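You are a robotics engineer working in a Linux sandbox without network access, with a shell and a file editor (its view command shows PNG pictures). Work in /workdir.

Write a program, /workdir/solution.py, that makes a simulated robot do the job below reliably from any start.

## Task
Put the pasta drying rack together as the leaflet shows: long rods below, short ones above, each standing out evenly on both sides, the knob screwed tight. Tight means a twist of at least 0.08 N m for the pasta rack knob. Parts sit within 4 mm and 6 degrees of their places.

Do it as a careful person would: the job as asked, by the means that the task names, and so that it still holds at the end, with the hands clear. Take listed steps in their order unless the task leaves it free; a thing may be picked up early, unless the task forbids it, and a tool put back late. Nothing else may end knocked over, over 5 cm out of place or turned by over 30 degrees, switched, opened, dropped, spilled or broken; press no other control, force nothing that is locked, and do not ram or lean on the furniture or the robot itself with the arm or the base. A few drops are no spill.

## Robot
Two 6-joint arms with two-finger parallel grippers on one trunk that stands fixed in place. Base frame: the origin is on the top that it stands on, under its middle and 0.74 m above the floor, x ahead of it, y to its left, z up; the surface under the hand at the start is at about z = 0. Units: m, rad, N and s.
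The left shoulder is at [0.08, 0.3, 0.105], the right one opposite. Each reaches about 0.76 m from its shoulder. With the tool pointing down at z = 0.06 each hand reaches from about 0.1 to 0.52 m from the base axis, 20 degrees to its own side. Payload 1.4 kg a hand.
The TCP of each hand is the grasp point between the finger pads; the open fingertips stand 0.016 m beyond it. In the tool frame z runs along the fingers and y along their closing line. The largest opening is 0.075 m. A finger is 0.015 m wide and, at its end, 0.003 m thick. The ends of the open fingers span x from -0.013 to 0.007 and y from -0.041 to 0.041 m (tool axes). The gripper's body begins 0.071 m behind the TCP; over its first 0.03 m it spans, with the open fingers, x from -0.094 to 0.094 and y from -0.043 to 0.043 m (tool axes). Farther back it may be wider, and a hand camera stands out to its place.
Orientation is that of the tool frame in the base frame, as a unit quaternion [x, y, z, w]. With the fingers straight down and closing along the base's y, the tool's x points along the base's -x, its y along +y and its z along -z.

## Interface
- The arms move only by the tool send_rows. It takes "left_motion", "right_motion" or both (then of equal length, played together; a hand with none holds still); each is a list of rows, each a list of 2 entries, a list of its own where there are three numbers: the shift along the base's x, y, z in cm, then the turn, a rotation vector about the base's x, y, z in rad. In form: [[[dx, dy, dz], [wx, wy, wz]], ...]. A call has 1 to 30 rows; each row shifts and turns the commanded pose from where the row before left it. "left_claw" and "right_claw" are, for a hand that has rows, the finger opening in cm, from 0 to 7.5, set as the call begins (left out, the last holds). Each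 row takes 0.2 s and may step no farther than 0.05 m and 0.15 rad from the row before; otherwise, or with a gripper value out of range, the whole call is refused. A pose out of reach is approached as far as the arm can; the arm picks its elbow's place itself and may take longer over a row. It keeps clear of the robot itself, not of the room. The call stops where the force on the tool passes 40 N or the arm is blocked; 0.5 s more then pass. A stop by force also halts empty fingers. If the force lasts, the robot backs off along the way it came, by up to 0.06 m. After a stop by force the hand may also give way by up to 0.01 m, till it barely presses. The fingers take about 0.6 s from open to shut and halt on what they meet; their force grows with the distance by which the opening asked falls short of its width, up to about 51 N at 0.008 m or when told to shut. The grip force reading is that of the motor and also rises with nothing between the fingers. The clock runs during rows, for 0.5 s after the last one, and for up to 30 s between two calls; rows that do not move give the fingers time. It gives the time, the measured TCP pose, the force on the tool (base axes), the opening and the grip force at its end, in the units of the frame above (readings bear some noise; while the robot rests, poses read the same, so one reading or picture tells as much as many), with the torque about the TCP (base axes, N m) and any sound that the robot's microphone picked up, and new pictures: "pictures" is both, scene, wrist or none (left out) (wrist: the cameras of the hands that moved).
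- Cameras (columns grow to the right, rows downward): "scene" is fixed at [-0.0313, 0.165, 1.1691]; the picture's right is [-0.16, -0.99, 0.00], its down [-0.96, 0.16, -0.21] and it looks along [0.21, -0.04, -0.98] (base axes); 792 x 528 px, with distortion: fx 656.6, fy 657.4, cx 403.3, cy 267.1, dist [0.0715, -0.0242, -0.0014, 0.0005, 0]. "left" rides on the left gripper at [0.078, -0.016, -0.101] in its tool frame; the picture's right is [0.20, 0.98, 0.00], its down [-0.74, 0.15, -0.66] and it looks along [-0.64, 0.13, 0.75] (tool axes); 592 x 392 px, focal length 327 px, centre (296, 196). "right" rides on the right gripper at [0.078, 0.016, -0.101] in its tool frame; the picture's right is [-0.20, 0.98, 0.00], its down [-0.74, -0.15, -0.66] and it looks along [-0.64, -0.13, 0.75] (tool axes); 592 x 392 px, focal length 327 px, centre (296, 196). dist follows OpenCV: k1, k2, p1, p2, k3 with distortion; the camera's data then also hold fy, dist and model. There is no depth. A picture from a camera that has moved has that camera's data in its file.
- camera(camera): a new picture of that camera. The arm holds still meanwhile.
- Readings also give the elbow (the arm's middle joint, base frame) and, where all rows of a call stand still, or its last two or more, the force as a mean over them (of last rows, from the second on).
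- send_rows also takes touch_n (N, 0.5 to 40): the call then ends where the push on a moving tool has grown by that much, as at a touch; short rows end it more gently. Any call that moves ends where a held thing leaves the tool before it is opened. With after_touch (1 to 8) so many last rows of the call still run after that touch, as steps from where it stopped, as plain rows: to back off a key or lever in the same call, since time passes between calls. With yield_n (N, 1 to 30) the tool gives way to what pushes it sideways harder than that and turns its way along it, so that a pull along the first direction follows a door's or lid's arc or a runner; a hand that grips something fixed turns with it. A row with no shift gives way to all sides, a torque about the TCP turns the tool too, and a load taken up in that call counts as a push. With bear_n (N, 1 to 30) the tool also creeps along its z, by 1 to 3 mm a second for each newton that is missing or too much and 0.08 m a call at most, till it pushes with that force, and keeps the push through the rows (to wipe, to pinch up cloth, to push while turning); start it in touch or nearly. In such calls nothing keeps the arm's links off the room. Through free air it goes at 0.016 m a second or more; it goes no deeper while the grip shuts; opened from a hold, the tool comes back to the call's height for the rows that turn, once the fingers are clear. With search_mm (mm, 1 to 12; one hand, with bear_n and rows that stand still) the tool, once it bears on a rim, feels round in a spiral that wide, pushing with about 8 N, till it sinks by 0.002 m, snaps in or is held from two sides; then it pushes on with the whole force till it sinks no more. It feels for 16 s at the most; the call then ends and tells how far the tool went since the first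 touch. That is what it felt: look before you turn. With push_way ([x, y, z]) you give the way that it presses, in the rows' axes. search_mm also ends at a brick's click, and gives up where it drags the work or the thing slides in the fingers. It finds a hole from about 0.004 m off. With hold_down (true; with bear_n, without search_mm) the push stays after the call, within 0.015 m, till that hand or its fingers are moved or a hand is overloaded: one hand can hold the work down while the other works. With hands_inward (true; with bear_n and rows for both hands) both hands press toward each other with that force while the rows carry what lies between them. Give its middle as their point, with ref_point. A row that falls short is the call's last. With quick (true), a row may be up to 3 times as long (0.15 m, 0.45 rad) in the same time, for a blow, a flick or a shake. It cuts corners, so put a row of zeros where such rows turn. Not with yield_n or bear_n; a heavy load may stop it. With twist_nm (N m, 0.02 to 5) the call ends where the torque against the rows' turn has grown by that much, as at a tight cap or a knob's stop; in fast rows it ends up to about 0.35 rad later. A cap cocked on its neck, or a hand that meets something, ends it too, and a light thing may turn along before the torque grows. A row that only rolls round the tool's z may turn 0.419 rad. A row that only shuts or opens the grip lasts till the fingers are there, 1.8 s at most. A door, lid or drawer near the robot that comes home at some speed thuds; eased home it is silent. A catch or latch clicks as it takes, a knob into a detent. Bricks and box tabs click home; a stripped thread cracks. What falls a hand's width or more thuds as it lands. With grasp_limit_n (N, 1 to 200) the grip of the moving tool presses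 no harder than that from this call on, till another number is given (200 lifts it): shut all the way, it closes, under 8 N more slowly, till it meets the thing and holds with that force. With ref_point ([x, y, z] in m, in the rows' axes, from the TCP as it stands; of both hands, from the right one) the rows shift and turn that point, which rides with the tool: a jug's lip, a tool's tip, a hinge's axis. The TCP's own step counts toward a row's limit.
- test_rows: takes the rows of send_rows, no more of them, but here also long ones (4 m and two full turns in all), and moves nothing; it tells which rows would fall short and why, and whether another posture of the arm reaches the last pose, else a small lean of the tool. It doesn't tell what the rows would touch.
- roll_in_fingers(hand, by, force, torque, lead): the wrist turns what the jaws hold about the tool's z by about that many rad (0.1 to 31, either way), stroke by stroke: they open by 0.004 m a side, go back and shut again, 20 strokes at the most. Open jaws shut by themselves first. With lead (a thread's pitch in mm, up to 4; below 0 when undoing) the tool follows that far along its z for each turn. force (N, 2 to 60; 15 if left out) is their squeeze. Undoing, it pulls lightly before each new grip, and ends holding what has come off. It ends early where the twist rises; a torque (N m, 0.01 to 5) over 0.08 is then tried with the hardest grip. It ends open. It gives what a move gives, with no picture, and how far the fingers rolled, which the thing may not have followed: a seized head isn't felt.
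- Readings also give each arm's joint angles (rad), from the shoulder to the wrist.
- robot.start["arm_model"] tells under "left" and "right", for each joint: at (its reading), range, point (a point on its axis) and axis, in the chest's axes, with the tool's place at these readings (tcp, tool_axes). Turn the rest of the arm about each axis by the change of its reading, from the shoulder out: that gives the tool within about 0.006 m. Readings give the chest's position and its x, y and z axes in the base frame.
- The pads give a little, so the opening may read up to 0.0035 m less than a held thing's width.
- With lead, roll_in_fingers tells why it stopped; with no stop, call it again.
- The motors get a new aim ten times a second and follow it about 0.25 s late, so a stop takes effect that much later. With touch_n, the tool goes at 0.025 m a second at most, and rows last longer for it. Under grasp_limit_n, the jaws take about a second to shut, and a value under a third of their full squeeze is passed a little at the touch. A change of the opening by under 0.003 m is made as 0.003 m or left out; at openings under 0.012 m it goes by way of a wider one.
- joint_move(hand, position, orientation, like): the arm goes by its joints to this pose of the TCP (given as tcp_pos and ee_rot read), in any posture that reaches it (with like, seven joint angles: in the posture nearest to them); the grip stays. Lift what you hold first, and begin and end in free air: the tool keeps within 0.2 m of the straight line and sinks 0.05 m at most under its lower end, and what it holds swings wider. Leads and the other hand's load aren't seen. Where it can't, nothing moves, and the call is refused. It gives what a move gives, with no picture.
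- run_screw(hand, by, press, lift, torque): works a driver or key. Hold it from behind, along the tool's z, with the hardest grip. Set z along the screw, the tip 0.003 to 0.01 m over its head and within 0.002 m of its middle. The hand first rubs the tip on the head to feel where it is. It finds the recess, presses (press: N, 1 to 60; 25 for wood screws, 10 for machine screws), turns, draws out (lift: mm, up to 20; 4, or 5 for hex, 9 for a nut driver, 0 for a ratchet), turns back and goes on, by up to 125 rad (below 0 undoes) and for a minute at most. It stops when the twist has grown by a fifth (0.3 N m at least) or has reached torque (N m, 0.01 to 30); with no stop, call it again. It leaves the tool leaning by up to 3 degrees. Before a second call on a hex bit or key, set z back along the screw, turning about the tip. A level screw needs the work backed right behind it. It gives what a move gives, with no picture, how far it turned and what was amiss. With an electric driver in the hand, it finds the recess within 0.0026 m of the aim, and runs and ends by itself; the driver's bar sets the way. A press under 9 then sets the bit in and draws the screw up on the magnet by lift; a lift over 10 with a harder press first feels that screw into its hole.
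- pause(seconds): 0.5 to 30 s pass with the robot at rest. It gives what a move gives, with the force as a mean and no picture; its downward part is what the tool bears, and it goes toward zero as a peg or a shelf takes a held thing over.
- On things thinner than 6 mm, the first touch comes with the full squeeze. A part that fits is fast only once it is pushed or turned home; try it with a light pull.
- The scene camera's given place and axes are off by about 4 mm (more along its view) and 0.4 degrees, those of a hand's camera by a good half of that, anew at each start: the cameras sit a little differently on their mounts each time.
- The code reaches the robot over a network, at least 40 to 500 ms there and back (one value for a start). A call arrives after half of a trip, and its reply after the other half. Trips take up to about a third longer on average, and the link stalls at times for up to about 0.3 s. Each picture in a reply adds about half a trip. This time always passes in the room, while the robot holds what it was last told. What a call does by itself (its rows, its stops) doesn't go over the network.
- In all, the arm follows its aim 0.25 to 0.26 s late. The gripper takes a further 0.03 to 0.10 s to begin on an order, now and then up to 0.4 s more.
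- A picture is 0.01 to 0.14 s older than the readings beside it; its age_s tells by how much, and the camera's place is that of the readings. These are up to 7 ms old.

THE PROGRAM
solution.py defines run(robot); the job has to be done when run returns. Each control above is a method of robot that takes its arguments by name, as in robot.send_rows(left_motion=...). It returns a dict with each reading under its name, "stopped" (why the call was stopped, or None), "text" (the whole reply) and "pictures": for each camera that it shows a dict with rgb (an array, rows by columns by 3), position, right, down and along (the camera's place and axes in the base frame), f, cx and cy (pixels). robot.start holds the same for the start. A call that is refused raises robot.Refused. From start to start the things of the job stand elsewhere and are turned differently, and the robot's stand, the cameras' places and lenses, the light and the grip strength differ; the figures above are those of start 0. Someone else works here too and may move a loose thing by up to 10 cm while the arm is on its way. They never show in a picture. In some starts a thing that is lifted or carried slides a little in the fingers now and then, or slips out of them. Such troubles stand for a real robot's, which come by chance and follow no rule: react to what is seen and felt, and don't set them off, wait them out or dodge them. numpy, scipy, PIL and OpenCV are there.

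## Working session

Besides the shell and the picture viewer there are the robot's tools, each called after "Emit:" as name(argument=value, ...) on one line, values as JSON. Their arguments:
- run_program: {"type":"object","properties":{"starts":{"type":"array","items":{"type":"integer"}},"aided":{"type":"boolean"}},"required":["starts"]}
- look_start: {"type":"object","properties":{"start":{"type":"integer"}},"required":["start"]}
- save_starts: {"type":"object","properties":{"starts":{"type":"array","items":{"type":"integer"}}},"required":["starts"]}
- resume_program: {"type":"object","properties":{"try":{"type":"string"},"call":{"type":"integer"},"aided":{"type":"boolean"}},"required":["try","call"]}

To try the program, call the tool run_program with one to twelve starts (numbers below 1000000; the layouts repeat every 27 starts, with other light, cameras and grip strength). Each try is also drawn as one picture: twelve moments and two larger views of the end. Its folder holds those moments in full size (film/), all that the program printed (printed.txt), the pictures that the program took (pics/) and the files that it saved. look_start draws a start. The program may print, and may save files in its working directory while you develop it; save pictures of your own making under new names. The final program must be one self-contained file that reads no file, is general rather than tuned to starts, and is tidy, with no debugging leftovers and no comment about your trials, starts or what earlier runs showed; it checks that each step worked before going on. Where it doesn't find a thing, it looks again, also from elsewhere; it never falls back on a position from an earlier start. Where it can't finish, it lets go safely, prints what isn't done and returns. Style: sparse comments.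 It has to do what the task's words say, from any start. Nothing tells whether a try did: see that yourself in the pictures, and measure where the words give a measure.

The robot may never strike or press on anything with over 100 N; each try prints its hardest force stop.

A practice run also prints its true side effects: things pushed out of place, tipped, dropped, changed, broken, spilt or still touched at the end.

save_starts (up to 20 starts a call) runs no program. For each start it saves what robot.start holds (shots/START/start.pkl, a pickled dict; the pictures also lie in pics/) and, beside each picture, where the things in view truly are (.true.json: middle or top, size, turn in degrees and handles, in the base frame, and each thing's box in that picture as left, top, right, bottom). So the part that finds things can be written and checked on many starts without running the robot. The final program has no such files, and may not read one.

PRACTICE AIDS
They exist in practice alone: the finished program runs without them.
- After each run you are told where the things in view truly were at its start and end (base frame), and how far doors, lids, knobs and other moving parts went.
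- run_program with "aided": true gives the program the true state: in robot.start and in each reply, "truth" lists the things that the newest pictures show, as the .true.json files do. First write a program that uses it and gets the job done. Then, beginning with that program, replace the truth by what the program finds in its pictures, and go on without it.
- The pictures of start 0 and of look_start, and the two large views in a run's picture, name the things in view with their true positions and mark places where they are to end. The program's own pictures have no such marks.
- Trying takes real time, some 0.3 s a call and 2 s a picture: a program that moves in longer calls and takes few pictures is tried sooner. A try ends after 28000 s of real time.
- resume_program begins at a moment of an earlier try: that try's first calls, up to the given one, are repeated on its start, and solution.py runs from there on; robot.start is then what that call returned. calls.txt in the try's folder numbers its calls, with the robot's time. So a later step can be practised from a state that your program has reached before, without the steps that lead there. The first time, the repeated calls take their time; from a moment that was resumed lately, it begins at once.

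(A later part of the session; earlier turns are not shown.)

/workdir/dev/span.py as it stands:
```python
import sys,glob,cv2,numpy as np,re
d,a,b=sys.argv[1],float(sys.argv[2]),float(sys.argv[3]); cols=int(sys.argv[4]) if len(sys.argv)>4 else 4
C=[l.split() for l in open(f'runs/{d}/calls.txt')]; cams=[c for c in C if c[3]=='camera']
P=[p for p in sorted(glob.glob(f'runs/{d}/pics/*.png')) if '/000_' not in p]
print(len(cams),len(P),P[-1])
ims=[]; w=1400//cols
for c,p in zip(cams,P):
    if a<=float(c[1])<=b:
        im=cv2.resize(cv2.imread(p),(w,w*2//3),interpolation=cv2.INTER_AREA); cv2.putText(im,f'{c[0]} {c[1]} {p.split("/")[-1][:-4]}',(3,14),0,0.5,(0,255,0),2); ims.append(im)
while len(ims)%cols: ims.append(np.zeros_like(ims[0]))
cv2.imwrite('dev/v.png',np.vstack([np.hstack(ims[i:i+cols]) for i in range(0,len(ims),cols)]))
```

View /workdir/dev/v.png

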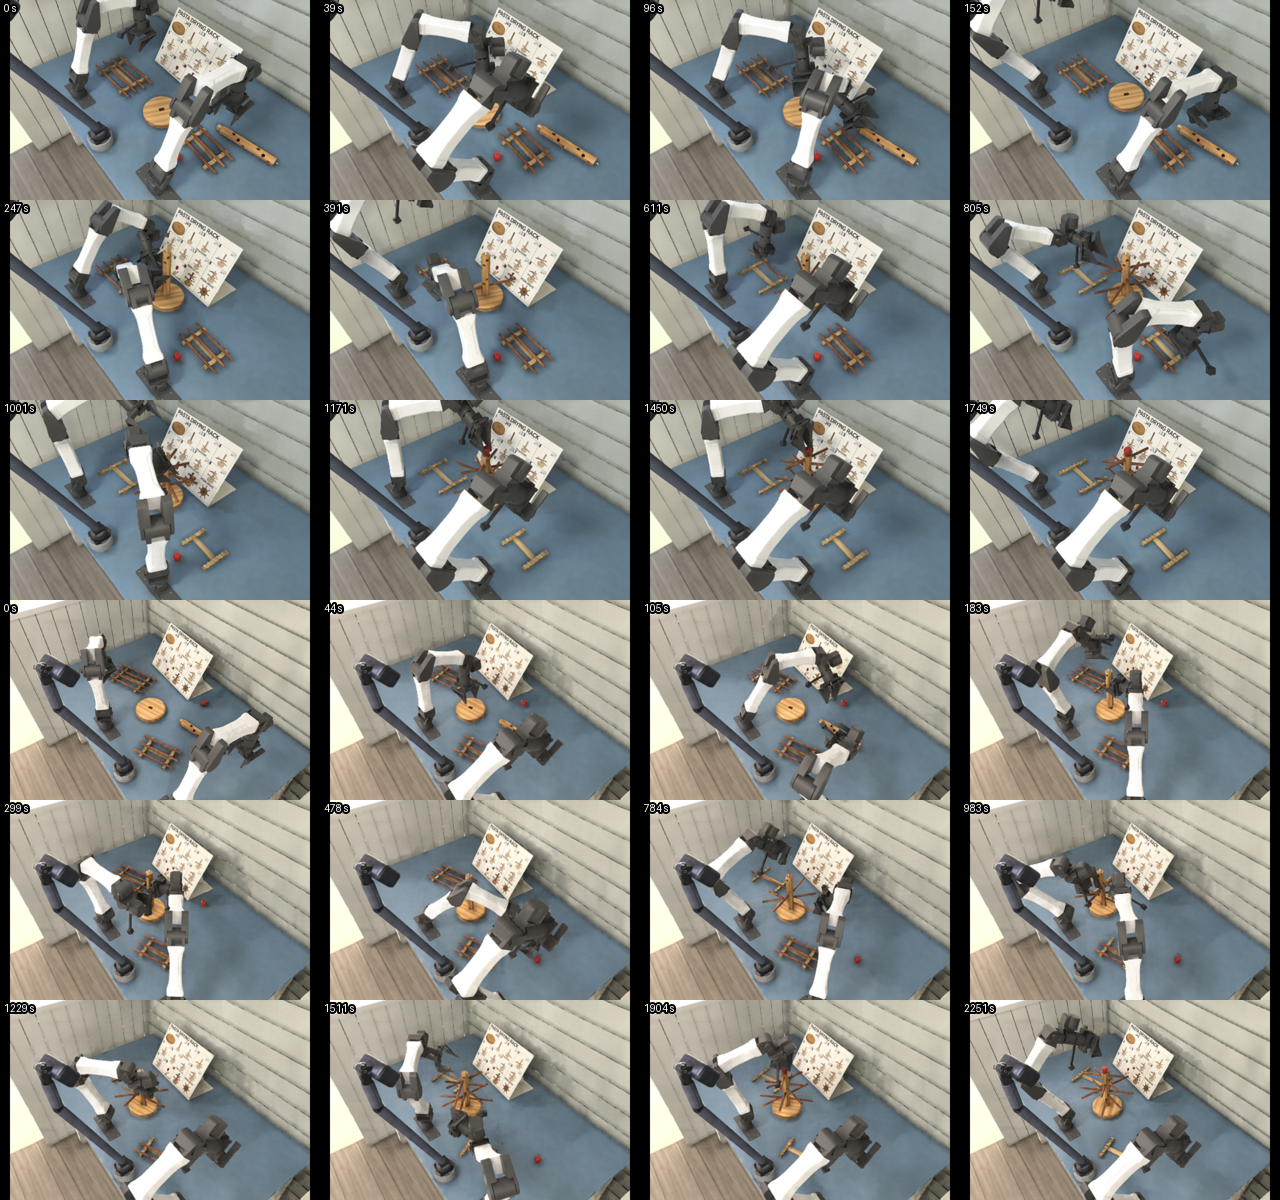

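Emit:
run_program(starts=[148,149,150,151,152,153,154,155,156,157,158,159])

```text
start 148: the program ran to its end; ended at 1581 s after 609 calls; force stops 0; side effects: none; picture: runs/043_start148/film.png
truly, at the start (base frame, m): pasta rack foot middle [0.263, -0.021, 0.015], turned 178.0 degrees; pasta rack post middle [0.442, -0.306, 0.017], turned -119.0 degrees; long drying rod middle [0.281, 0.291, 0.018], turned -80.0 degrees; long drying rod middle [0.326, 0.299, 0.018], turned -80.0 degrees; long drying rod middle [0.371, 0.307, 0.018], turned -80.0 degrees; long drying rod middle [0.416, 0.315, 0.018], turned -80.0 degrees; short drying rod middle [0.213, -0.241, 0.018], turned -100.0 degrees; short drying rod middle [0.259, -0.249, 0.018], turned -100.0 degrees; short drying rod middle [0.304, -0.257, 0.018], turned -100.0 degrees; pasta rack knob middle [0.46, -0.133, 0.016], turned 100.0 degrees; long rod rest middle [0.348, 0.303, 0.009], turned -80.0 degrees; short rod rest middle [0.259, -0.249, 0.009], turned -100.0 degrees; pasta rack leaflet middle [0.597, 0.386, 0.133], turned -99.0 degrees
truly, at the end (base frame, m): pasta rack foot middle [0.266, -0.034, 0.015], turned 141.0 degrees; pasta rack post middle [0.266, -0.034, 0.144], turned -40.0 degrees; long drying rod middle [0.266, -0.033, 0.112], turned 5.0 degrees; long drying rod middle [0.266, -0.034, 0.166], turned -85.0 degrees; long drying rod middle [0.266, -0.034, 0.139], turned -131.0 degrees; long drying rod middle [0.265, -0.033, 0.085], turned 139.0 degrees; short drying rod middle [0.267, -0.033, 0.247], turned -130.0 degrees; short drying rod middle [0.265, -0.034, 0.22], turned -175.0 degrees; short drying rod middle [0.266, -0.034, 0.193], turned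 139.0 degrees; pasta rack knob middle [0.266, -0.034, 0.281], turned -16.0 degrees; long rod rest middle [0.347, 0.302, 0.009], turned -80.0 degrees; short rod rest middle [0.263, -0.25, 0.009], turned -100.0 degrees; pasta rack leaflet middle [0.597, 0.386, 0.133], turned -99.0 degrees

start 149: the program ran to its end; ended at 1631 s after 568 calls; force stops 0; side effects: none; picture: runs/043_start149/film.png
truly, at the start (base frame, m): pasta rack foot middle [0.21, 0.175, 0.015], turned -180.0 degrees; pasta rack post middle [0.427, -0.178, 0.017], turned -151.0 degrees; long drying rod middle [0.227, 0.468, 0.018], turned -81.0 degrees; long drying rod middle [0.272, 0.476, 0.018], turned -81.0 degrees; long drying rod middle [0.318, 0.483, 0.018], turned -81.0 degrees; long drying rod middle [0.363, 0.491, 0.018], turned -81.0 degrees; short drying rod middle [0.192, -0.099, 0.018], turned -76.0 degrees; short drying rod middle [0.237, -0.088, 0.018], turned -76.0 degrees; short drying rod middle [0.282, -0.077, 0.018], turned -76.0 degrees; pasta rack knob middle [0.238, -0.277, 0.016], turned -113.0 degrees; long rod rest middle [0.295, 0.479, 0.009], turned -81.0 degrees; short rod rest middle [0.237, -0.088, 0.009], turned -76.0 degrees; pasta rack leaflet middle [0.529, 0.393, 0.133], turned -94.0 degrees
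truly, at the end (base frame, m): pasta rack foot middle [0.274, 0.166, 0.015], turned -116.0 degrees; pasta rack post middle [0.273, 0.166, 0.144], turned 64.0 degrees; long drying rod middle [0.272, 0.476, 0.018], turned -81.0 degrees; long drying rod middle [0.318, 0.483, 0.018], turned -81.0 degrees; long drying rod middle [0.363, 0.491, 0.018], turned -81.0 degrees; short drying rod middle [0.308, -0.317, 0.006], turned -142.0 degrees; short drying rod middle [0.236, -0.088, 0.018], turned -76.0 degrees; short drying rod middle [0.29, 0.201, 0.084], turned -116.0 degrees; pasta rack knob middle [0.234, -0.279, 0.016], turned -103.0 degrees; pasta rack leaflet middle [0.529, 0.393, 0.133], turned -94.0 degrees; long rod rest middle [0.295, 0.479, 0.009], turned -81.0 degrees; short rod rest middle [0.236, -0.088, 0.009], turned -76.0 degrees
the long rod does not show in its place; trying again
the long rod does not show in its place; trying again
the long rod does not show in its place; trying again
the hand missed the long rod; trying again
the hand missed the long rod; trying again
the hand missed the long rod; trying again
the hand missed the long rod; trying again
the long rod is not where it was seen; trying again
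the hand missed the long rod; trying again
the long rod cannot be seen at its place; trying again
the long rod does not show in its place; trying again
the long rod does not show in its place; trying again
the long rod does not show in its place; trying again
Not done (the hand missed the long rod): rod 2, rod 3, rod 4, rod 5, rod 6, rod 7, the knob, the last check of the rods.

start 150: the program ran to its end; ended at 1683 s after 654 calls; force stops 0; side effects: none; picture: runs/043_start150/film.png
truly, at the start (base frame, m): pasta rack foot middle [0.389, -0.037, 0.015], turned -101.0 degrees; pasta rack post middle [0.47, -0.329, 0.017], turned -149.0 degrees; long drying rod middle [0.305, 0.292, 0.018], turned -107.0 degrees; long drying rod middle [0.349, 0.279, 0.018], turned -107.0 degrees; long drying rod middle [0.393, 0.265, 0.018], turned -107.0 degrees; long drying rod middle [0.437, 0.252, 0.018], turned -107.0 degrees; short drying rod middle [0.155, -0.16, 0.018], turned -94.0 degrees; short drying rod middle [0.201, -0.164, 0.018], turned -94.0 degrees; short drying rod middle [0.247, -0.167, 0.018], turned -94.0 degrees; pasta rack knob middle [0.342, -0.566, 0.016], turned -57.0 degrees; long rod rest middle [0.371, 0.272, 0.009], turned -107.0 degrees; short rod rest middle [0.201, -0.164, 0.009], turned -94.0 degrees; pasta rack leaflet middle [0.679, 0.205, 0.133], turned -90.0 degrees
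truly, at the end (base frame, m): pasta rack foot middle [0.411, -0.031, 0.015], turned 119.0 degrees; pasta rack post middle [0.411, -0.031, 0.144], turned -62.0 degrees; long drying rod middle [0.411, -0.03, 0.085], turned -62.0 degrees; long drying rod middle [0.412, -0.03, 0.112], turned -17.0 degrees; long drying rod middle [0.411, -0.03, 0.166], turned 73.0 degrees; long drying rod middle [0.411, -0.031, 0.139], turned -152.0 degrees; short drying rod middle [0.411, -0.03, 0.193], turned 118.0 degrees; short drying rod middle [0.41, -0.031, 0.247], turned 28.0 degrees; short drying rod middle [0.41, -0.03, 0.22], turned 163.0 degrees; pasta rack knob middle [0.411, -0.031, 0.281], turned -9.0 degrees; short rod rest middle [0.201, -0.164, 0.009], turned -94.0 degrees; long rod rest middle [0.372, 0.272, 0.009], turned -107.0 degrees

start 151: the program ran to its end; ended at 1713 s after 628 calls; force stops 0; side effects: none; picture: runs/043_start151/film.png
truly, at the start (base frame, m): pasta rack foot middle [0.275, 0.041, 0.015], turned 4.0 degrees; pasta rack post middle [0.49, -0.118, 0.017], turned -157.0 degrees; long drying rod middle [0.209, 0.357, 0.018], turned -81.0 degrees; long drying rod middle [0.255, 0.364, 0.018], turned -81.0 degrees; long drying rod middle [0.3, 0.371, 0.018], turned -81.0 degrees; long drying rod middle [0.346, 0.378, 0.018], turned -81.0 degrees; short drying rod middle [0.248, -0.256, 0.018], turned -64.0 degrees; short drying rod middle [0.29, -0.236, 0.018], turned -64.0 degrees; short drying rod middle [0.331, -0.216, 0.018], turned -64.0 degrees; pasta rack knob middle [0.516, -0.314, 0.016], turned 148.0 degrees; short rod rest middle [0.29, -0.236, 0.009], turned -64.0 degrees; long rod rest middle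 [0.278, 0.368, 0.009], turned -81.0 degrees; pasta rack leaflet middle [0.617, 0.322, 0.133], turned -107.0 degrees
truly, at the end (base frame, m): pasta rack foot middle [0.254, 0.014, 0.015], turned -153.0 degrees; pasta rack post middle [0.254, 0.014, 0.144], turned -154.0 degrees; long drying rod middle [0.254, 0.014, 0.166], turned -20.0 degrees; long drying rod middle [0.253, 0.015, 0.139], turned -65.0 degrees; long drying rod middle [0.253, 0.013, 0.112], turned -110.0 degrees; long drying rod middle [0.255, 0.015, 0.085], turned -153.0 degrees; short drying rod middle [0.254, 0.014, 0.22], turned -110.0 degrees; short drying rod middle [0.253, 0.015, 0.247], turned 115.0 degrees; short drying rod middle [0.254, 0.014, 0.193], turned -155.0 degrees; pasta rack knob middle [0.254, 0.014, 0.281], turned 60.0 degrees; short rod rest middle [0.287, -0.236, 0.009], turned -63.0 degrees; long rod rest middle [0.276, 0.367, 0.009], turned -81.0 degrees; pasta rack leaflet middle [0.617, 0.322, 0.133], turned -107.0 degrees

start 152: the program ran to its end; ended at 1862 s after 671 calls; force stops 0; side effects: none; picture: runs/043_start152/film.png
truly, at the start (base frame, m): pasta rack foot middle [0.288, -0.056, 0.015], turned -45.0 degrees; pasta rack post middle [0.447, -0.357, 0.017], turned -130.0 degrees; long drying rod middle [0.224, 0.299, 0.018], turned -104.0 degrees; long drying rod middle [0.269, 0.287, 0.018], turned -104.0 degrees; long drying rod middle [0.313, 0.276, 0.018], turned -104.0 degrees; long drying rod middle [0.358, 0.264, 0.018], turned -104.0 degrees; short drying rod middle [0.207, -0.395, 0.018], turned -66.0 degrees; short drying rod middle [0.249, -0.376, 0.018], turned -66.0 degrees; short drying rod middle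 [0.291, -0.357, 0.018], turned -66.0 degrees; pasta rack knob middle [0.572, -0.392, 0.016], turned 141.0 degrees; long rod rest middle [0.291, 0.281, 0.009], turned -104.0 degrees; pasta rack leaflet middle [0.55, 0.186, 0.133], turned -95.0 degrees; short rod rest middle [0.249, -0.376, 0.009], turned -66.0 degrees
truly, at the end (base frame, m): pasta rack foot middle [0.294, -0.064, 0.015], turned 20.0 degrees; pasta rack post middle [0.293, -0.064, 0.144], turned 19.0 degrees; long drying rod middle [0.293, -0.064, 0.112], turned 64.0 degrees; long drying rod middle [0.294, -0.065, 0.166], turned -26.0 degrees; long drying rod middle [0.293, -0.064, 0.139], turned 109.0 degrees; long drying rod middle [0.292, -0.065, 0.085], turned 21.0 degrees; short drying rod middle [0.293, -0.066, 0.22], turned -115.0 degrees; short drying rod middle [0.294, -0.064, 0.247], turned -71.0 degrees; short drying rod middle [0.294, -0.064, 0.193], turned -160.0 degrees; pasta rack knob middle [0.293, -0.064, 0.281], turned -156.0 degrees; short rod rest middle [0.25, -0.376, 0.009], turned -66.0 degrees; long rod rest middle [0.29, 0.282, 0.009], turned -105.0 degrees; pasta rack leaflet middle [0.55, 0.186, 0.133], turned -95.0 degrees

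start 153: the program ran to its end; ended at 2046 s after 722 calls; force stops 0; side effects: none; picture: runs/043_start153/film.png
truly, at the start (base frame, m): pasta rack foot middle [0.331, 0.035, 0.015], turned 97.0 degrees; pasta rack post middle [0.459, -0.254, 0.017], turned -122.0 degrees; long drying rod middle [0.224, 0.35, 0.018], turned -77.0 degrees; long drying rod middle [0.269, 0.36, 0.018], turned -77.0 degrees; long drying rod middle [0.314, 0.37, 0.018], turned -77.0 degrees; long drying rod middle [0.359, 0.38, 0.018], turned -77.0 degrees; short drying rod middle [0.17, -0.214, 0.018], turned -82.0 degrees; short drying rod middle [0.216, -0.208, 0.018], turned -82.0 degrees; short drying rod middle [0.261, -0.201, 0.018], turned -82.0 degrees; pasta rack knob middle [0.367, -0.374, 0.016], turned 88.0 degrees; long rod rest middle [0.291, 0.365, 0.009], turned -77.0 degrees; pasta rack leaflet middle [0.626, 0.293, 0.133], turned -74.0 degrees; short rod rest middle [0.216, -0.208, 0.009], turned -82.0 degrees
truly, at the end (base frame, m): pasta rack foot middle [0.343, 0.083, 0.015], turned 159.0 degrees; pasta rack post middle [0.343, 0.083, 0.144], turned 158.0 degrees; long drying rod middle [0.343, 0.083, 0.166], turned 113.0 degrees; long drying rod middle [0.344, 0.084, 0.139], turned -113.0 degrees; long drying rod middle [0.344, 0.083, 0.112], turned -157.0 degrees; long drying rod middle [0.344, 0.082, 0.085], turned 158.0 degrees; short drying rod middle [0.343, 0.084, 0.247], turned 68.0 degrees; short drying rod middle [0.342, 0.084, 0.193], turned 158.0 degrees; short drying rod middle [0.343, 0.083, 0.22], turned -157.0 degrees; pasta rack knob middle [0.343, 0.083, 0.281], turned 59.0 degrees; long rod rest middle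 [0.291, 0.365, 0.009], turned -77.0 degrees; short rod rest middle [0.216, -0.208, 0.009], turned -82.0 degrees

start 154: the program ran to its end; ended at 1891 s after 721 calls; force stops 0; side effects: none; picture: runs/043_start154/film.png
truly, at the start (base frame, m): pasta rack foot middle [0.377, 0.041, 0.015], turned 31.0 degrees; pasta rack post middle [0.54, -0.226, 0.017], turned -114.0 degrees; long drying rod middle [0.19, 0.378, 0.018], turned -104.0 degrees; long drying rod middle [0.235, 0.367, 0.018], turned -104.0 degrees; long drying rod middle [0.279, 0.356, 0.018], turned -104.0 degrees; long drying rod middle [0.324, 0.345, 0.018], turned -104.0 degrees; short drying rod middle [0.341, -0.267, 0.018], turned -109.0 degrees; short drying rod middle [0.385, -0.282, 0.018], turned -109.0 degrees; short drying rod middle [0.428, -0.297, 0.018], turned -109.0 degrees; pasta rack knob middle [0.305, -0.406, 0.016], turned -7.0 degrees; short rod rest middle [0.385, -0.282, 0.009], turned -109.0 degrees; long rod rest middle [0.257, 0.361, 0.009], turned -104.0 degrees; pasta rack leaflet middle [0.645, 0.184, 0.133], turned -100.0 degrees
truly, at the end (base frame, m): pasta rack foot middle [0.384, 0.04, 0.015], turned -62.0 degrees; pasta rack post middle [0.383, 0.04, 0.144], turned -63.0 degrees; long drying rod middle [0.384, 0.04, 0.166], turned 72.0 degrees; long drying rod middle [0.384, 0.039, 0.112], turned -18.0 degrees; long drying rod middle [0.384, 0.039, 0.085], turned 118.0 degrees; short drying rod middle [0.384, 0.04, 0.247], turned -153.0 degrees; short drying rod middle [0.385, 0.039, 0.22], turned 163.0 degrees; short drying rod middle [0.384, 0.038, 0.193], turned 119.0 degrees; pasta rack knob middle [0.383,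 0.04, 0.281], turned -115.0 degrees; long rod rest middle [0.257, 0.361, 0.009], turned -104.0 degrees; short rod rest middle [0.385, -0.282, 0.009], turned -109.0 degrees

start 155: the program ran to its end; ended at 1794 s after 665 calls; force stops 0; side effects: none; picture: runs/043_start155/film.png
truly, at the start (base frame, m): pasta rack foot middle [0.321, 0.056, 0.015], turned 172.0 degrees; pasta rack post middle [0.547, -0.185, 0.017], turned -136.0 degrees; long drying rod middle [0.218, 0.358, 0.018], turned -69.0 degrees; long drying rod middle [0.261, 0.374, 0.018], turned -69.0 degrees; long drying rod middle [0.304, 0.391, 0.018], turned -69.0 degrees; long drying rod middle [0.347, 0.407, 0.018], turned -69.0 degrees; short drying rod middle [0.32, -0.253, 0.018], turned -71.0 degrees; short drying rod middle [0.364, -0.238, 0.018], turned -71.0 degrees; short drying rod middle [0.408, -0.223, 0.018], turned -71.0 degrees; pasta rack knob middle [0.334, -0.403, 0.016], turned -128.0 degrees; short rod rest middle [0.364, -0.238, 0.009], turned -71.0 degrees; long rod rest middle [0.282, 0.382, 0.009], turned -69.0 degrees; pasta rack leaflet middle [0.644, 0.35, 0.133], turned -97.0 degrees
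truly, at the end (base frame, m): pasta rack foot middle [0.33, 0.062, 0.015], turned 54.0 degrees; pasta rack post middle [0.33, 0.062, 0.144], turned -127.0 degrees; long drying rod middle [0.331, 0.061, 0.139], turned 143.0 degrees; long drying rod middle [0.328, 0.061, 0.166], turned -172.0 degrees; long drying rod middle [0.33, 0.061, 0.112], turned -81.0 degrees; long drying rod middle [0.33, 0.061, 0.085], turned 53.0 degrees; short drying rod middle [0.331, 0.061, 0.247], turned 143.0 degrees; short drying rod middle [0.33, 0.062, 0.22], turned -82.0 degrees; short drying rod middle [0.33, 0.061, 0.193], turned -126.0 degrees; pasta rack knob middle [0.33, 0.062, 0.281], turned 70.0 degrees; short rod rest middle [0.366, -0.237, 0.009], turned -71.0 degrees; long rod rest middle [0.283, 0.383, 0.009], turned -70.0 degrees

start 156: the program ran to its end; ended at 2009 s after 751 calls; force stops 0; side effects: none; picture: runs/043_start156/film.png
truly, at the start (base frame, m): pasta rack foot middle [0.299, 0.037, 0.015], turned 127.0 degrees; pasta rack post middle [0.516, -0.254, 0.017], turned -129.0 degrees; long drying rod middle [0.312, 0.36, 0.018], turned -84.0 degrees; long drying rod middle [0.358, 0.365, 0.018], turned -84.0 degrees; long drying rod middle [0.404, 0.37, 0.018], turned -84.0 degrees; long drying rod middle [0.45, 0.375, 0.018], turned -84.0 degrees; short drying rod middle [0.199, -0.221, 0.018], turned -120.0 degrees; short drying rod middle [0.239, -0.244, 0.018], turned -120.0 degrees; short drying rod middle [0.279, -0.267, 0.018], turned -120.0 degrees; pasta rack knob middle [0.377, -0.464, 0.016], turned 132.0 degrees; long rod rest middle [0.381, 0.368, 0.009], turned -84.0 degrees; short rod rest middle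 [0.239, -0.244, 0.009], turned -120.0 degrees; pasta rack leaflet middle [0.632, 0.355, 0.133], turned -90.0 degrees
truly, at the end (base frame, m): pasta rack foot middle [0.293, 0.067, 0.015], turned -38.0 degrees; pasta rack post middle [0.293, 0.067, 0.144], turned -38.0 degrees; long drying rod middle [0.293, 0.068, 0.139], turned -128.0 degrees; long drying rod middle [0.293, 0.067, 0.166], turned 96.0 degrees; long drying rod middle [0.292, 0.067, 0.112], turned 8.0 degrees; long drying rod middle [0.292, 0.068, 0.085], turned -37.0 degrees; short drying rod middle [0.292, 0.067, 0.247], turned 51.0 degrees; short drying rod middle [0.294, 0.068, 0.22], turned 8.0 degrees; short drying rod middle [0.292, 0.067, 0.193], turned 142.0 degrees; pasta rack knob middle [0.293, 0.067, 0.281], turned 65.0 degrees; short rod rest middle [0.239, -0.244, 0.009], turned -120.0 degrees; long rod rest middle [0.381, 0.367, 0.009], turned -84.0 degrees
the left arm cannot go that way; trying again

start 157: the program ran to its end; ended at 2159 s after 740 calls; force stops 0; side effects: none; picture: runs/043_start157/film.png
truly, at the start (base frame, m): pasta rack foot middle [0.39, -0.264, 0.015], turned -66.0 degrees; pasta rack post middle [0.431, -0.558, 0.017], turned -115.0 degrees; long drying rod middle [0.186, 0.068, 0.018], turned -87.0 degrees; long drying rod middle [0.232, 0.071, 0.018], turned -87.0 degrees; long drying rod middle [0.278, 0.074, 0.018], turned -87.0 degrees; long drying rod middle [0.324, 0.076, 0.018], turned -87.0 degrees; short drying rod middle [0.207, -0.551, 0.018], turned -92.0 degrees; short drying rod middle [0.253, -0.553, 0.018], turned -92.0 degrees; short drying rod middle [0.299, -0.554, 0.018], turned -92.0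 degrees; pasta rack knob middle [0.645, -0.463, 0.016], turned -92.0 degrees; long rod rest middle [0.255, 0.072, 0.009], turned -87.0 degrees; short rod rest middle [0.253, -0.553, 0.009], turned -92.0 degrees; pasta rack leaflet middle [0.645, -0.001, 0.133], turned -98.0 degrees
truly, at the end (base frame, m): pasta rack foot middle [0.399, -0.259, 0.015], turned -105.0 degrees; pasta rack post middle [0.399, -0.259, 0.144], turned -106.0 degrees; long drying rod middle [0.4, -0.259, 0.112], turned 119.0 degrees; long drying rod middle [0.398, -0.26, 0.166], turned -151.0 degrees; long drying rod middle [0.398, -0.259, 0.139], turned 164.0 degrees; long drying rod middle [0.399, -0.259, 0.085], turned 74.0 degrees; short drying rod middle [0.399, -0.259, 0.22], turned 119.0 degrees; short drying rod middle [0.399, -0.259, 0.247], turned -16.0 degrees; short drying rod middle [0.399, -0.26, 0.193], turned -106.0 degrees; pasta rack knob middle [0.399, -0.259, 0.281], turned -13.0 degrees; long rod rest middle [0.254, 0.072, 0.009], turned -87.0 degrees; short rod rest middle [0.255, -0.552, 0.009], turned -91.0 degrees
the knob is not where it was seen; trying again

start 158: the program ran to its end; ended at 2516 s after 811 calls; force stops 0; side effects: none; picture: runs/043_start158/film.png
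truly, at the start (base frame, m): pasta rack foot middle [0.262, -0.274, 0.015], turned -78.0 degrees; pasta rack post middle [0.486, -0.571, 0.017], turned -101.0 degrees; long drying rod middle [0.157, 0.045, 0.018], turned -112.0 degrees; long drying rod middle [0.199, 0.028, 0.018], turned -112.0 degrees; long drying rod middle [0.242, 0.011, 0.018], turned -112.0 degrees; long drying rod middle [0.285, -0.006, 0.018], turned -112.0 degrees; short drying rod middle [0.272, -0.572, 0.018], turned -89.0 degrees; short drying rod middle [0.318, -0.571, 0.018], turned -89.0 degrees; short drying rod middle [0.364, -0.57, 0.018], turned -89.0 degrees; pasta rack knob middle [0.205, -0.565, 0.016], turned 41.0 degrees; short rod rest middle [0.318, -0.571, 0.009], turned -89.0 degrees; long rod rest middle [0.221, 0.019, 0.009], turned -112.0 degrees; pasta rack leaflet middle [0.599, -0.031, 0.133], turned -70.0 degrees
truly, at the end (base frame, m): pasta rack foot middle [0.329, -0.275, 0.015], turned -121.0 degrees; pasta rack post middle [0.329, -0.275, 0.144], turned -121.0 degrees; long drying rod middle [0.329, -0.275, 0.112], turned -77.0 degrees; long drying rod middle [0.33, -0.275, 0.166], turned -167.0 degrees; long drying rod middle [0.33, -0.276, 0.139], turned 149.0 degrees; long drying rod middle [0.328, -0.276, 0.085], turned 59.0 degrees; short drying rod middle [0.328, -0.275, 0.247], turned -31.0 degrees; short drying rod middle [0.328, -0.274, 0.22], turned -76.0 degrees; short drying rod middle [0.329, -0.275, 0.193], turned 58.0 degrees; pasta rack knob middle [0.329, -0.275, 0.281], turned 129.0 degrees

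start 159: the program ran to its end; ended at 2327 s after 736 calls; force stops 0; side effects: none; picture: runs/043_start159/film.png
truly, at the start (base frame, m): pasta rack foot middle [0.315, 0.23, 0.015], turned 115.0 degrees; pasta rack post middle [0.41, -0.097, 0.017], turned -128.0 degrees; long drying rod middle [0.139, 0.531, 0.018], turned -73.0 degrees; long drying rod middle [0.183, 0.545, 0.018], turned -73.0 degrees; long drying rod middle [0.227, 0.559, 0.018], turned -73.0 degrees; long drying rod middle [0.271, 0.573, 0.018], turned -73.0 degrees; short drying rod middle [0.21, -0.017, 0.018], turned -120.0 degrees; short drying rod middle [0.25, -0.04, 0.018], turned -120.0 degrees; short drying rod middle [0.29, -0.063, 0.018], turned -120.0 degrees; pasta rack knob middle [0.485, 0.049, 0.016], turned -71.0 degrees; short rod rest middle [0.25, -0.04, 0.009], turned -120.0 degrees; pasta rack leaflet middle [0.582, 0.566, 0.133], turned -82.0 degrees; long rod rest middle [0.205, 0.552, 0.009], turned -73.0 degrees
truly, at the end (base frame, m): pasta rack foot middle [0.35, 0.234, 0.015], turned -129.0 degrees; pasta rack post middle [0.35, 0.234, 0.144], turned -129.0 degrees; long drying rod middle [0.35, 0.233, 0.112], turned -84.0 degrees; long drying rod middle [0.348, 0.233, 0.166], turned 6.0 degrees; long drying rod middle [0.35, 0.233, 0.139], turned -40.0 degrees; long drying rod middle [0.35, 0.234, 0.085], turned -129.0 degrees; short drying rod middle [0.35, 0.234, 0.22], turned 96.0 degrees; short drying rod middle [0.349, 0.234, 0.247], turned -39.0 degrees; short drying rod middle [0.35, 0.233, 0.193], turned -130.0 degrees; pasta rack knob middle [0.35, 0.234, 0.281], turned -63.0 degrees
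```

View /workdir/runs/043_start149/film.png

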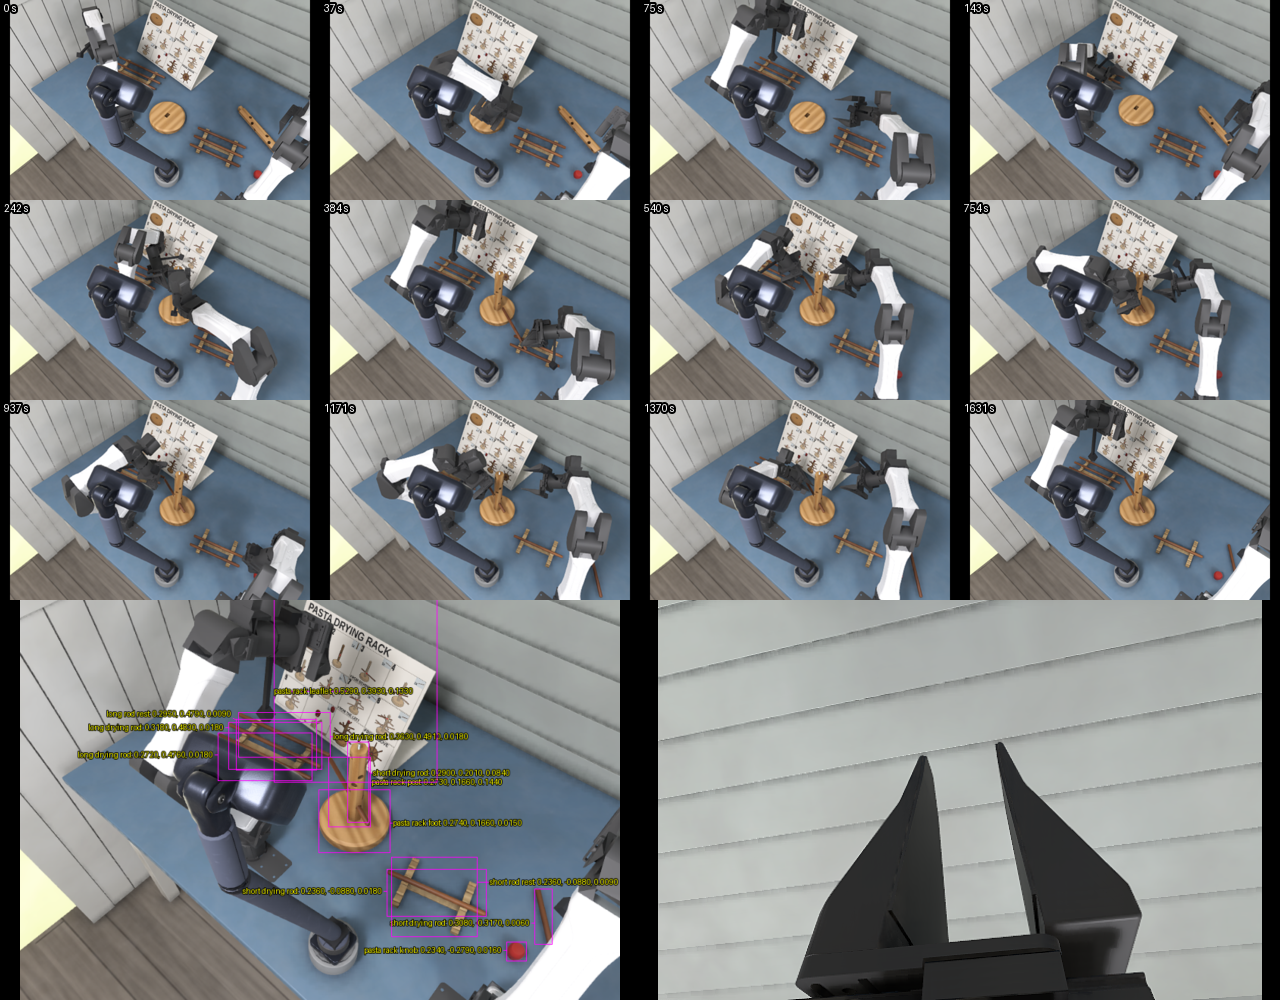

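View /workdir/runs/043_start154/film.png

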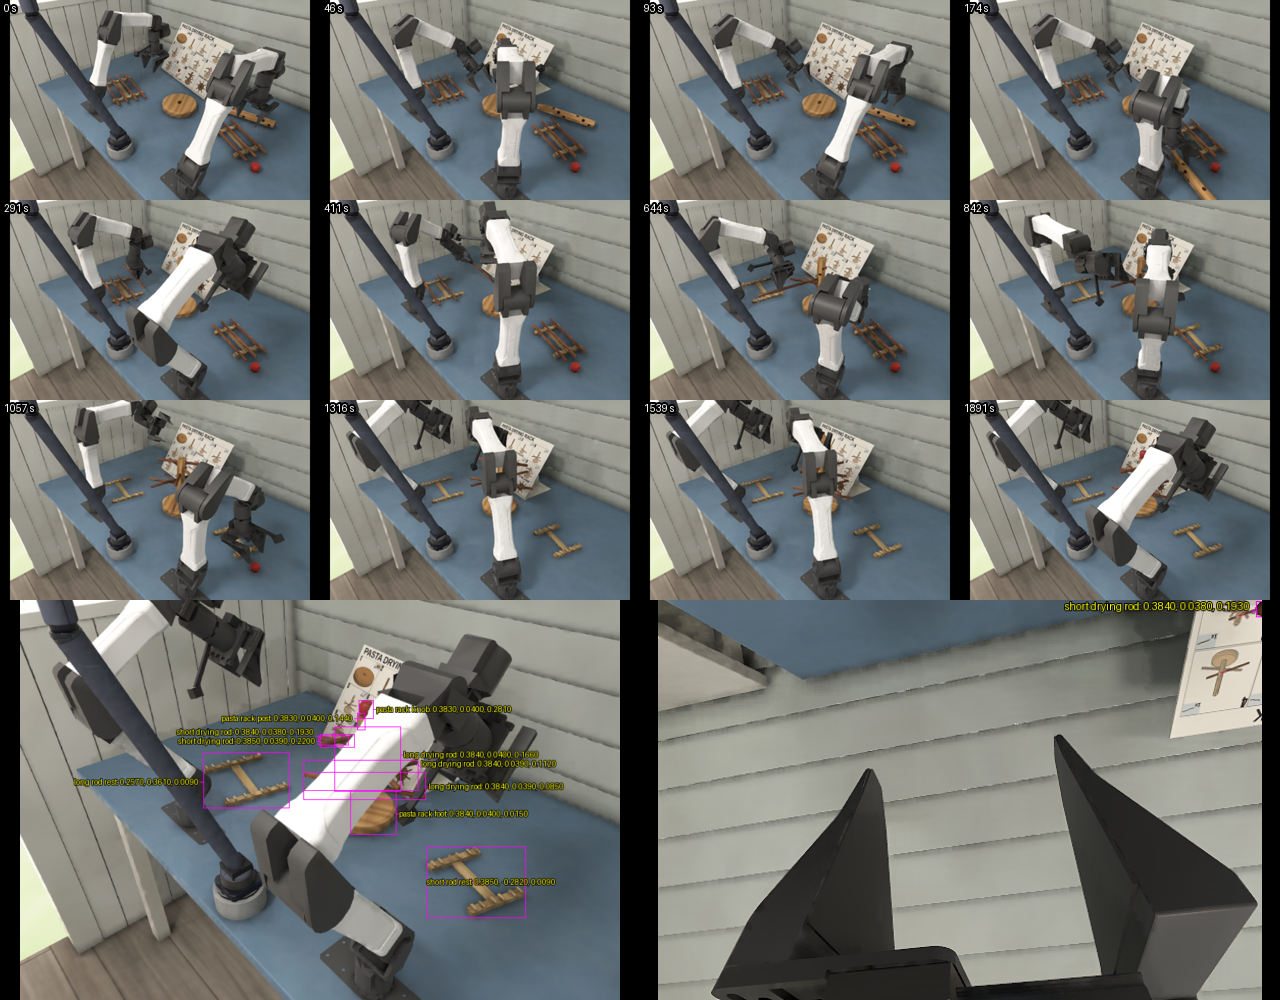

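```bash
cd /workdir; sed -n 1,135p dev/src/d_vision.py; grep -n "def rate" -A45 dev/src/d_vision.py | tail -50; cat dev/survey.py | head -50; python dev/span.py 043_start149 0 135 5
```

```text
# ---------------------------------------------------------------- vision

def likeness(rgb, colour):
    r, g, b = np.moveaxis(np.log(rgb + 6), -1, 0)
    if colour == 'wood':
        return ramp(r - b, 0.25, 0.45) * ramp(g - b - 0.8 * (r - g), -0.03, 0.1) * ramp(r - g, 0.02, 0.12)
    if colour == 'rod':
        return ramp(r - g, 0.1, 0.22) * ramp(g - b - 1.1 * (r - g), 0.06, -0.04) * ramp(r - g, 0.9, 0.7)
    if colour == 'red':
        return ramp(r - g - 0.7 * (g - b), 0.35, 0.55)
    if colour == 'warm':
        return ramp(r - b, 0, 0.18) * ramp(r - g, 0, 0.07) * ramp(r, 3.4, 3.9)
    return ramp(g, 4.0, 4.6) * ramp(b - r, 0.22, 0.1)


def sample(image, uv, how=cv2.INTER_LINEAR):
    flat = uv.reshape(-1, 2).astype(np.float32)
    grid = np.pad(flat, ((0, -len(flat) % 1024 + 1024), (0, 0))).reshape(-1, 1024, 2)
    values = cv2.remap(image, grid, None, how)
    return values.reshape(-1, *image.shape[2:])[:len(flat)].reshape(*uv.shape[:-1], *image.shape[2:])


def camera_pose(picture):
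    axes = np.array([picture['right'], picture['down'], picture['along']]).T
    return frame(Rotation.from_matrix(axes).as_matrix(), picture['position'])


def pixels(camera, points, f, centre):
    ahead = carry(inverse(camera), points)
    return ahead[..., :2] / np.maximum(ahead[..., 2:], 1e-3) * f + centre, ahead[..., 2]


def paint(image, outlines, values=itertools.repeat(0)):
    for uv, value in zip(outlines, values):
        cv2.fillConvexPoly(image, cv2.convexHull(uv.clip(-9000, 9000).round().astype(np.int32)), float(value))
    return image


def shrink(image, width):
    return cv2.erode(image, np.ones((width, width), np.uint8), borderValue=0)


class View:
    """A picture, white-balanced, and for each pixel how far it sees before the robot is in the way."""

    FAR = 9

    def __init__(self, picture, camera, arms):
        self.camera, self.f = camera, float(picture['f'])
        self.centre = np.array([picture['cx'], picture['cy']]) - 0.5
        self.pose = camera.pose
        rgb = np.asarray(picture['rgb'], np.float32)
        self.size, valid = rgb.shape[:2], np.ones(rgb.shape[:2], np.float32)
        if picture.get('dist') is not None:
            lens = np.array([[self.f, 0, self.centre[0]], [0, self.f, self.centre[1]], [0, 0, 1]])
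            given = lens + np.diag([0, picture.get('fy', self.f) - self.f, 0])
            rgb, valid = (cv2.undistort(a, given, np.array(picture['dist'], float), None, lens) for a in (rgb, valid))
        sight = np.float32(self.FAR * (valid > 0.99))
        balls = np.vstack([MAST] + [arm.balls()[WRIST_END if arm is camera.parent else FINGER_END:] for arm in arms])
        for uv, depth, radius in sorted(zip(*self.project(balls[:, :3]), balls[:, 3]), key=lambda disc: -disc[1]):
            if depth > 0.03 and abs(uv).max() < 2000:
                cv2.circle(sight, tuple(int(c) for c in uv), int(self.f * radius / depth), depth, -1)
        if camera.parent:
            cast = np.median(rgb[self.hand(camera.parent, 0) < self.FAR] + 3, 0)
        else:
            uv = self.project(np.mgrid[0.05:0.6:0.02, -0.5:0.5:0.02, 0:1].reshape(3, -1).T)[0]
            cast = np.median(sample(rgb, uv)[sample(sight, uv) > 0.9 * self.FAR], 0) / [0.78, 1, 1.17]
        self.rgb = (rgb * np.clip(cast[1] / cast, 0.7, 1.4)).astype(np.float32)
        r, g, b = cv2.split(cv2.GaussianBlur(self.rgb, (0, 0), 1.5) + 10)
        dark = (b < 1.15 * r) & (g < (min(1.7 * cast[1] + 25, 120) if camera.parent else 120))
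        for arm in arms:
            hand = np.where(dark, self.hand(arm, 0.003 if arm is camera.parent else 0.007), self.hand(arm, 0))
            sight = np.where(r < 1.2 * b, np.minimum(sight, hand), sight)
        self.sight = shrink(sight, 7)
        self.free = np.float32(self.sight == self.FAR)
        self.likeness, self.maps, self.open = {}, {}, self.free

    def project(self, points):
        return pixels(self.pose, points, self.f, self.centre)

    def shows(self, points, things):
        """Whether the points are in the picture, with neither the robot nor the things before them."""
        uv, depth = self.project(points)
        shown = (depth > 0.03) & (sample(self.sight, uv, cv2.INTER_NEAREST) > depth)
        for thing in things:
            back = inverse(thing.pose)
            for drum in thing.shape.drums:
                shown &= ~hits_drum(carry(back, self.pose[:3, 3]), carry(back, points), drum, 1.5 * MM)
        return shown

    def hand(self, arm, margin):
        """The depth of the hand for each pixel. A finger that turns its pad to the camera lies behind what it holds."""
        halo, T = margin * np.vstack([np.eye(3), -np.eye(3)]), arm.pose
        aside, pieces = (inverse(T) @ self.pose)[1, 3], []
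        for side, solid in itertools.zip_longest((1, -1), gripper_solids(arm.opening)):
            uv, depth = self.project(carry(T, np.vstack(solid[:, None] + halo)))
            if depth.min() > 0.01:
                pieces.append((uv, self.project(T[:3, 3])[1] + 0.025 if side and side * aside < arm.opening / 2 else depth.min()))
        pieces.sort(key=lambda piece: -piece[1])
        return paint(np.full(self.size, self.FAR, np.float32), [uv for uv, _ in pieces], [depth for _, depth in pieces])

    def blank(self, things):
        """Leaves the things' pixels out of the colour maps."""
        solids = [self.project(carry(thing.pose, solid)) for thing in things for solid in thing.shape.solids]
        rest = paint(np.ones(self.size, np.float32), [uv for uv, depth in solids if depth.min() > 0.01])
        self.maps, self.open = {}, self.free * shrink(rest, 5)

    def map(self, colour):
        """For each pixel, how like the colour it is and whether it counts."""
        if colour not in self.likeness:
            self.likeness[colour] = cv2.GaussianBlur(likeness(cv2.GaussianBlur(self.rgb, (0, 0), 0.8), colour), (0, 0), 0.8)
        if colour not in self.maps:
            self.maps[colour] = np.dstack([self.likeness[colour] * self.open, self.open]).astype(np.float32)
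        return self.maps[colour]


def rate(views, shape, poses):
    """How well the shape's colour shows at each of the poses (about 0 to 1)."""
    points = carry(poses, shape.probes[:, :3])
    total = 0
    for view in views:
        uv, depth = view.project(points)
        total = total + sample(view.map(shape.colour), uv) * ((depth > 0.03) * view.f / 500 / (abs(depth) + 0.2))[..., None]
    return (total[..., 0] + 0.003) / (total[..., 1] + 0.01) @ shape.probes[:, 3]


def contour(view, thing, others):
    """Visible points on the thing's edges: place in its own frame, pixel, outward direction and kind."""
    T = thing.pose
    M = inverse(view.pose) @ T
    eye = inverse(M)[:3, 3]
    curves, outlines = [(*edge, -1) for edge in thing.shape.marks(eye)], []
    body = thing.shape.solids[0]
    facing = spin(swing(EZ, unit(unit(body[[body[:, 2].argmin(), body[:, 2].argmax()]] - eye).sum(0)) + 1e-6))

117:def rate(views, shape, poses):
118-    """How well the shape's colour shows at each of the poses (about 0 to 1)."""
119-    points = carry(poses, shape.probes[:, :3])
120-    total = 0
121-    for view in views:
122-        uv, depth = view.project(points)
123-        total = total + sample(view.map(shape.colour), uv) * ((depth > 0.03) * view.f / 500 / (abs(depth) + 0.2))[..., None]
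124-    return (total[..., 0] + 0.003) / (total[..., 1] + 0.01) @ shape.probes[:, 3]
125-
126-
127-def contour(view, thing, others):
128-    """Visible points on the thing's edges: place in its own frame, pixel, outward direction and kind."""
129-    T = thing.pose
130-    M = inverse(view.pose) @ T
131-    eye = inverse(M)[:3, 3]
132-    curves, outlines = [(*edge, -1) for edge in thing.shape.marks(eye)], []
133-    body = thing.shape.solids[0]
134-    facing = spin(swing(EZ, unit(unit(body[[body[:, 2].argmin(), body[:, 2].argmax()]] - eye).sum(0)) + 1e-6))
135-
136-    def flatten(points):
137-        rays = (points - eye) @ facing
138-        return (1000 * rays[:, :2] / np.maximum(rays[:, 2:], 1e-3)).astype(np.float32)
139-
140-    for i, solid in enumerate(thing.shape.solids):
141-        corners = solid[cv2.convexHull(flatten(solid), returnPoints=False)[:, 0]]
142-        curves.append((*loop(corners, OUTLINE), i))
143-        outlines.append(flatten(corners))
144-    rows = []
145-    for a, b, kind, solid in curves:
146-        length = np.r_[0, np.cumsum(norm(b - a, axis=1))]
147-        n = int(np.clip(length[-1] * view.f / norm((a + b).mean(0) / 2 - eye) / (4, 3, 9)[kind], 6, 160))
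148-        at = np.interp((np.arange(n) + 0.5) / n * length[-1], length, np.arange(len(length)))
149-        k = at.astype(int)
150-        places = a[k] + (b - a)[k] * (at - k)[:, None]
151-        N = np.cross(places - eye, (b - a)[k])
152-        if kind != CREASE:
153-            N *= np.sign(np.sum(N * (places - a.mean(0)), 1))[:, None] * (1 if kind == OUTLINE else -1)
154-        rows.append(np.c_[places, unit((N @ M[:3, :3].T)[:, :2]), np.full(n, kind), np.full(n, solid)])
155-    rows = np.vstack(rows)
156-    world = carry(T, rows[:, :3])
157-    shown = view.shows(world, [other for other in others if other is not thing])
158-    for i, outline in enumerate(outlines):
159-        foreign = np.flatnonzero(shown & (rows[:, 5] == OUTLINE) & (rows[:, 6] != i))
160-        shown[foreign] = [cv2.pointPolygonTest(outline, p.tolist(), True) < -3 for p in flatten(rows[foreign, :3])]
161-    return rows[shown, :3], view.project(world[shown])[0], rows[shown, 3:5], rows[shown, 5].astype(int)
162-
import pickle,json,numpy as np,cv2
ims=[]
for s in range(27):
    d=pickle.load(open(f'shots/{s}/start.pkl','rb'))
    t=json.load(open(f'shots/{s}/pics/000_scene.true.json'))['things']
    print(s,'cam',d['pictures']['scene']['position'],d['pictures']['scene']['f'], 'sh',d['arm_model']['left']['point'][0],d['chest position'])
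    for o in t:
        if 'drying rod' in o['name']: continue
        print('   ',o['name'],o['centre'],o['size'],o['yaw'],o['tilt'])
    print('    rods',[(o['name'][:1],o['size']) for o in t if 'drying rod' in o['name']][::3], sum('long dr' in o['name'] for o in t), sum('short dr' in o['name'] for o in t))
    im=d['pictures']['scene']['rgb'][:,:,::-1].copy()
    cv2.putText(im,str(s),(10,500),0,1.5,(0,255,255),3)
    ims.append(im)
for k in range(0,27,6):
    g=ims[k:k+6]
    while len(g)<6: g.append(np.zeros_like(ims[0]))
    cv2.imwrite(f'dev/m{k//6}.png',np.vstack([np.hstack(g[i:i+2]) for i in (0,2,4)]))
204 204 runs/043_start149/pics/622_right.png
```

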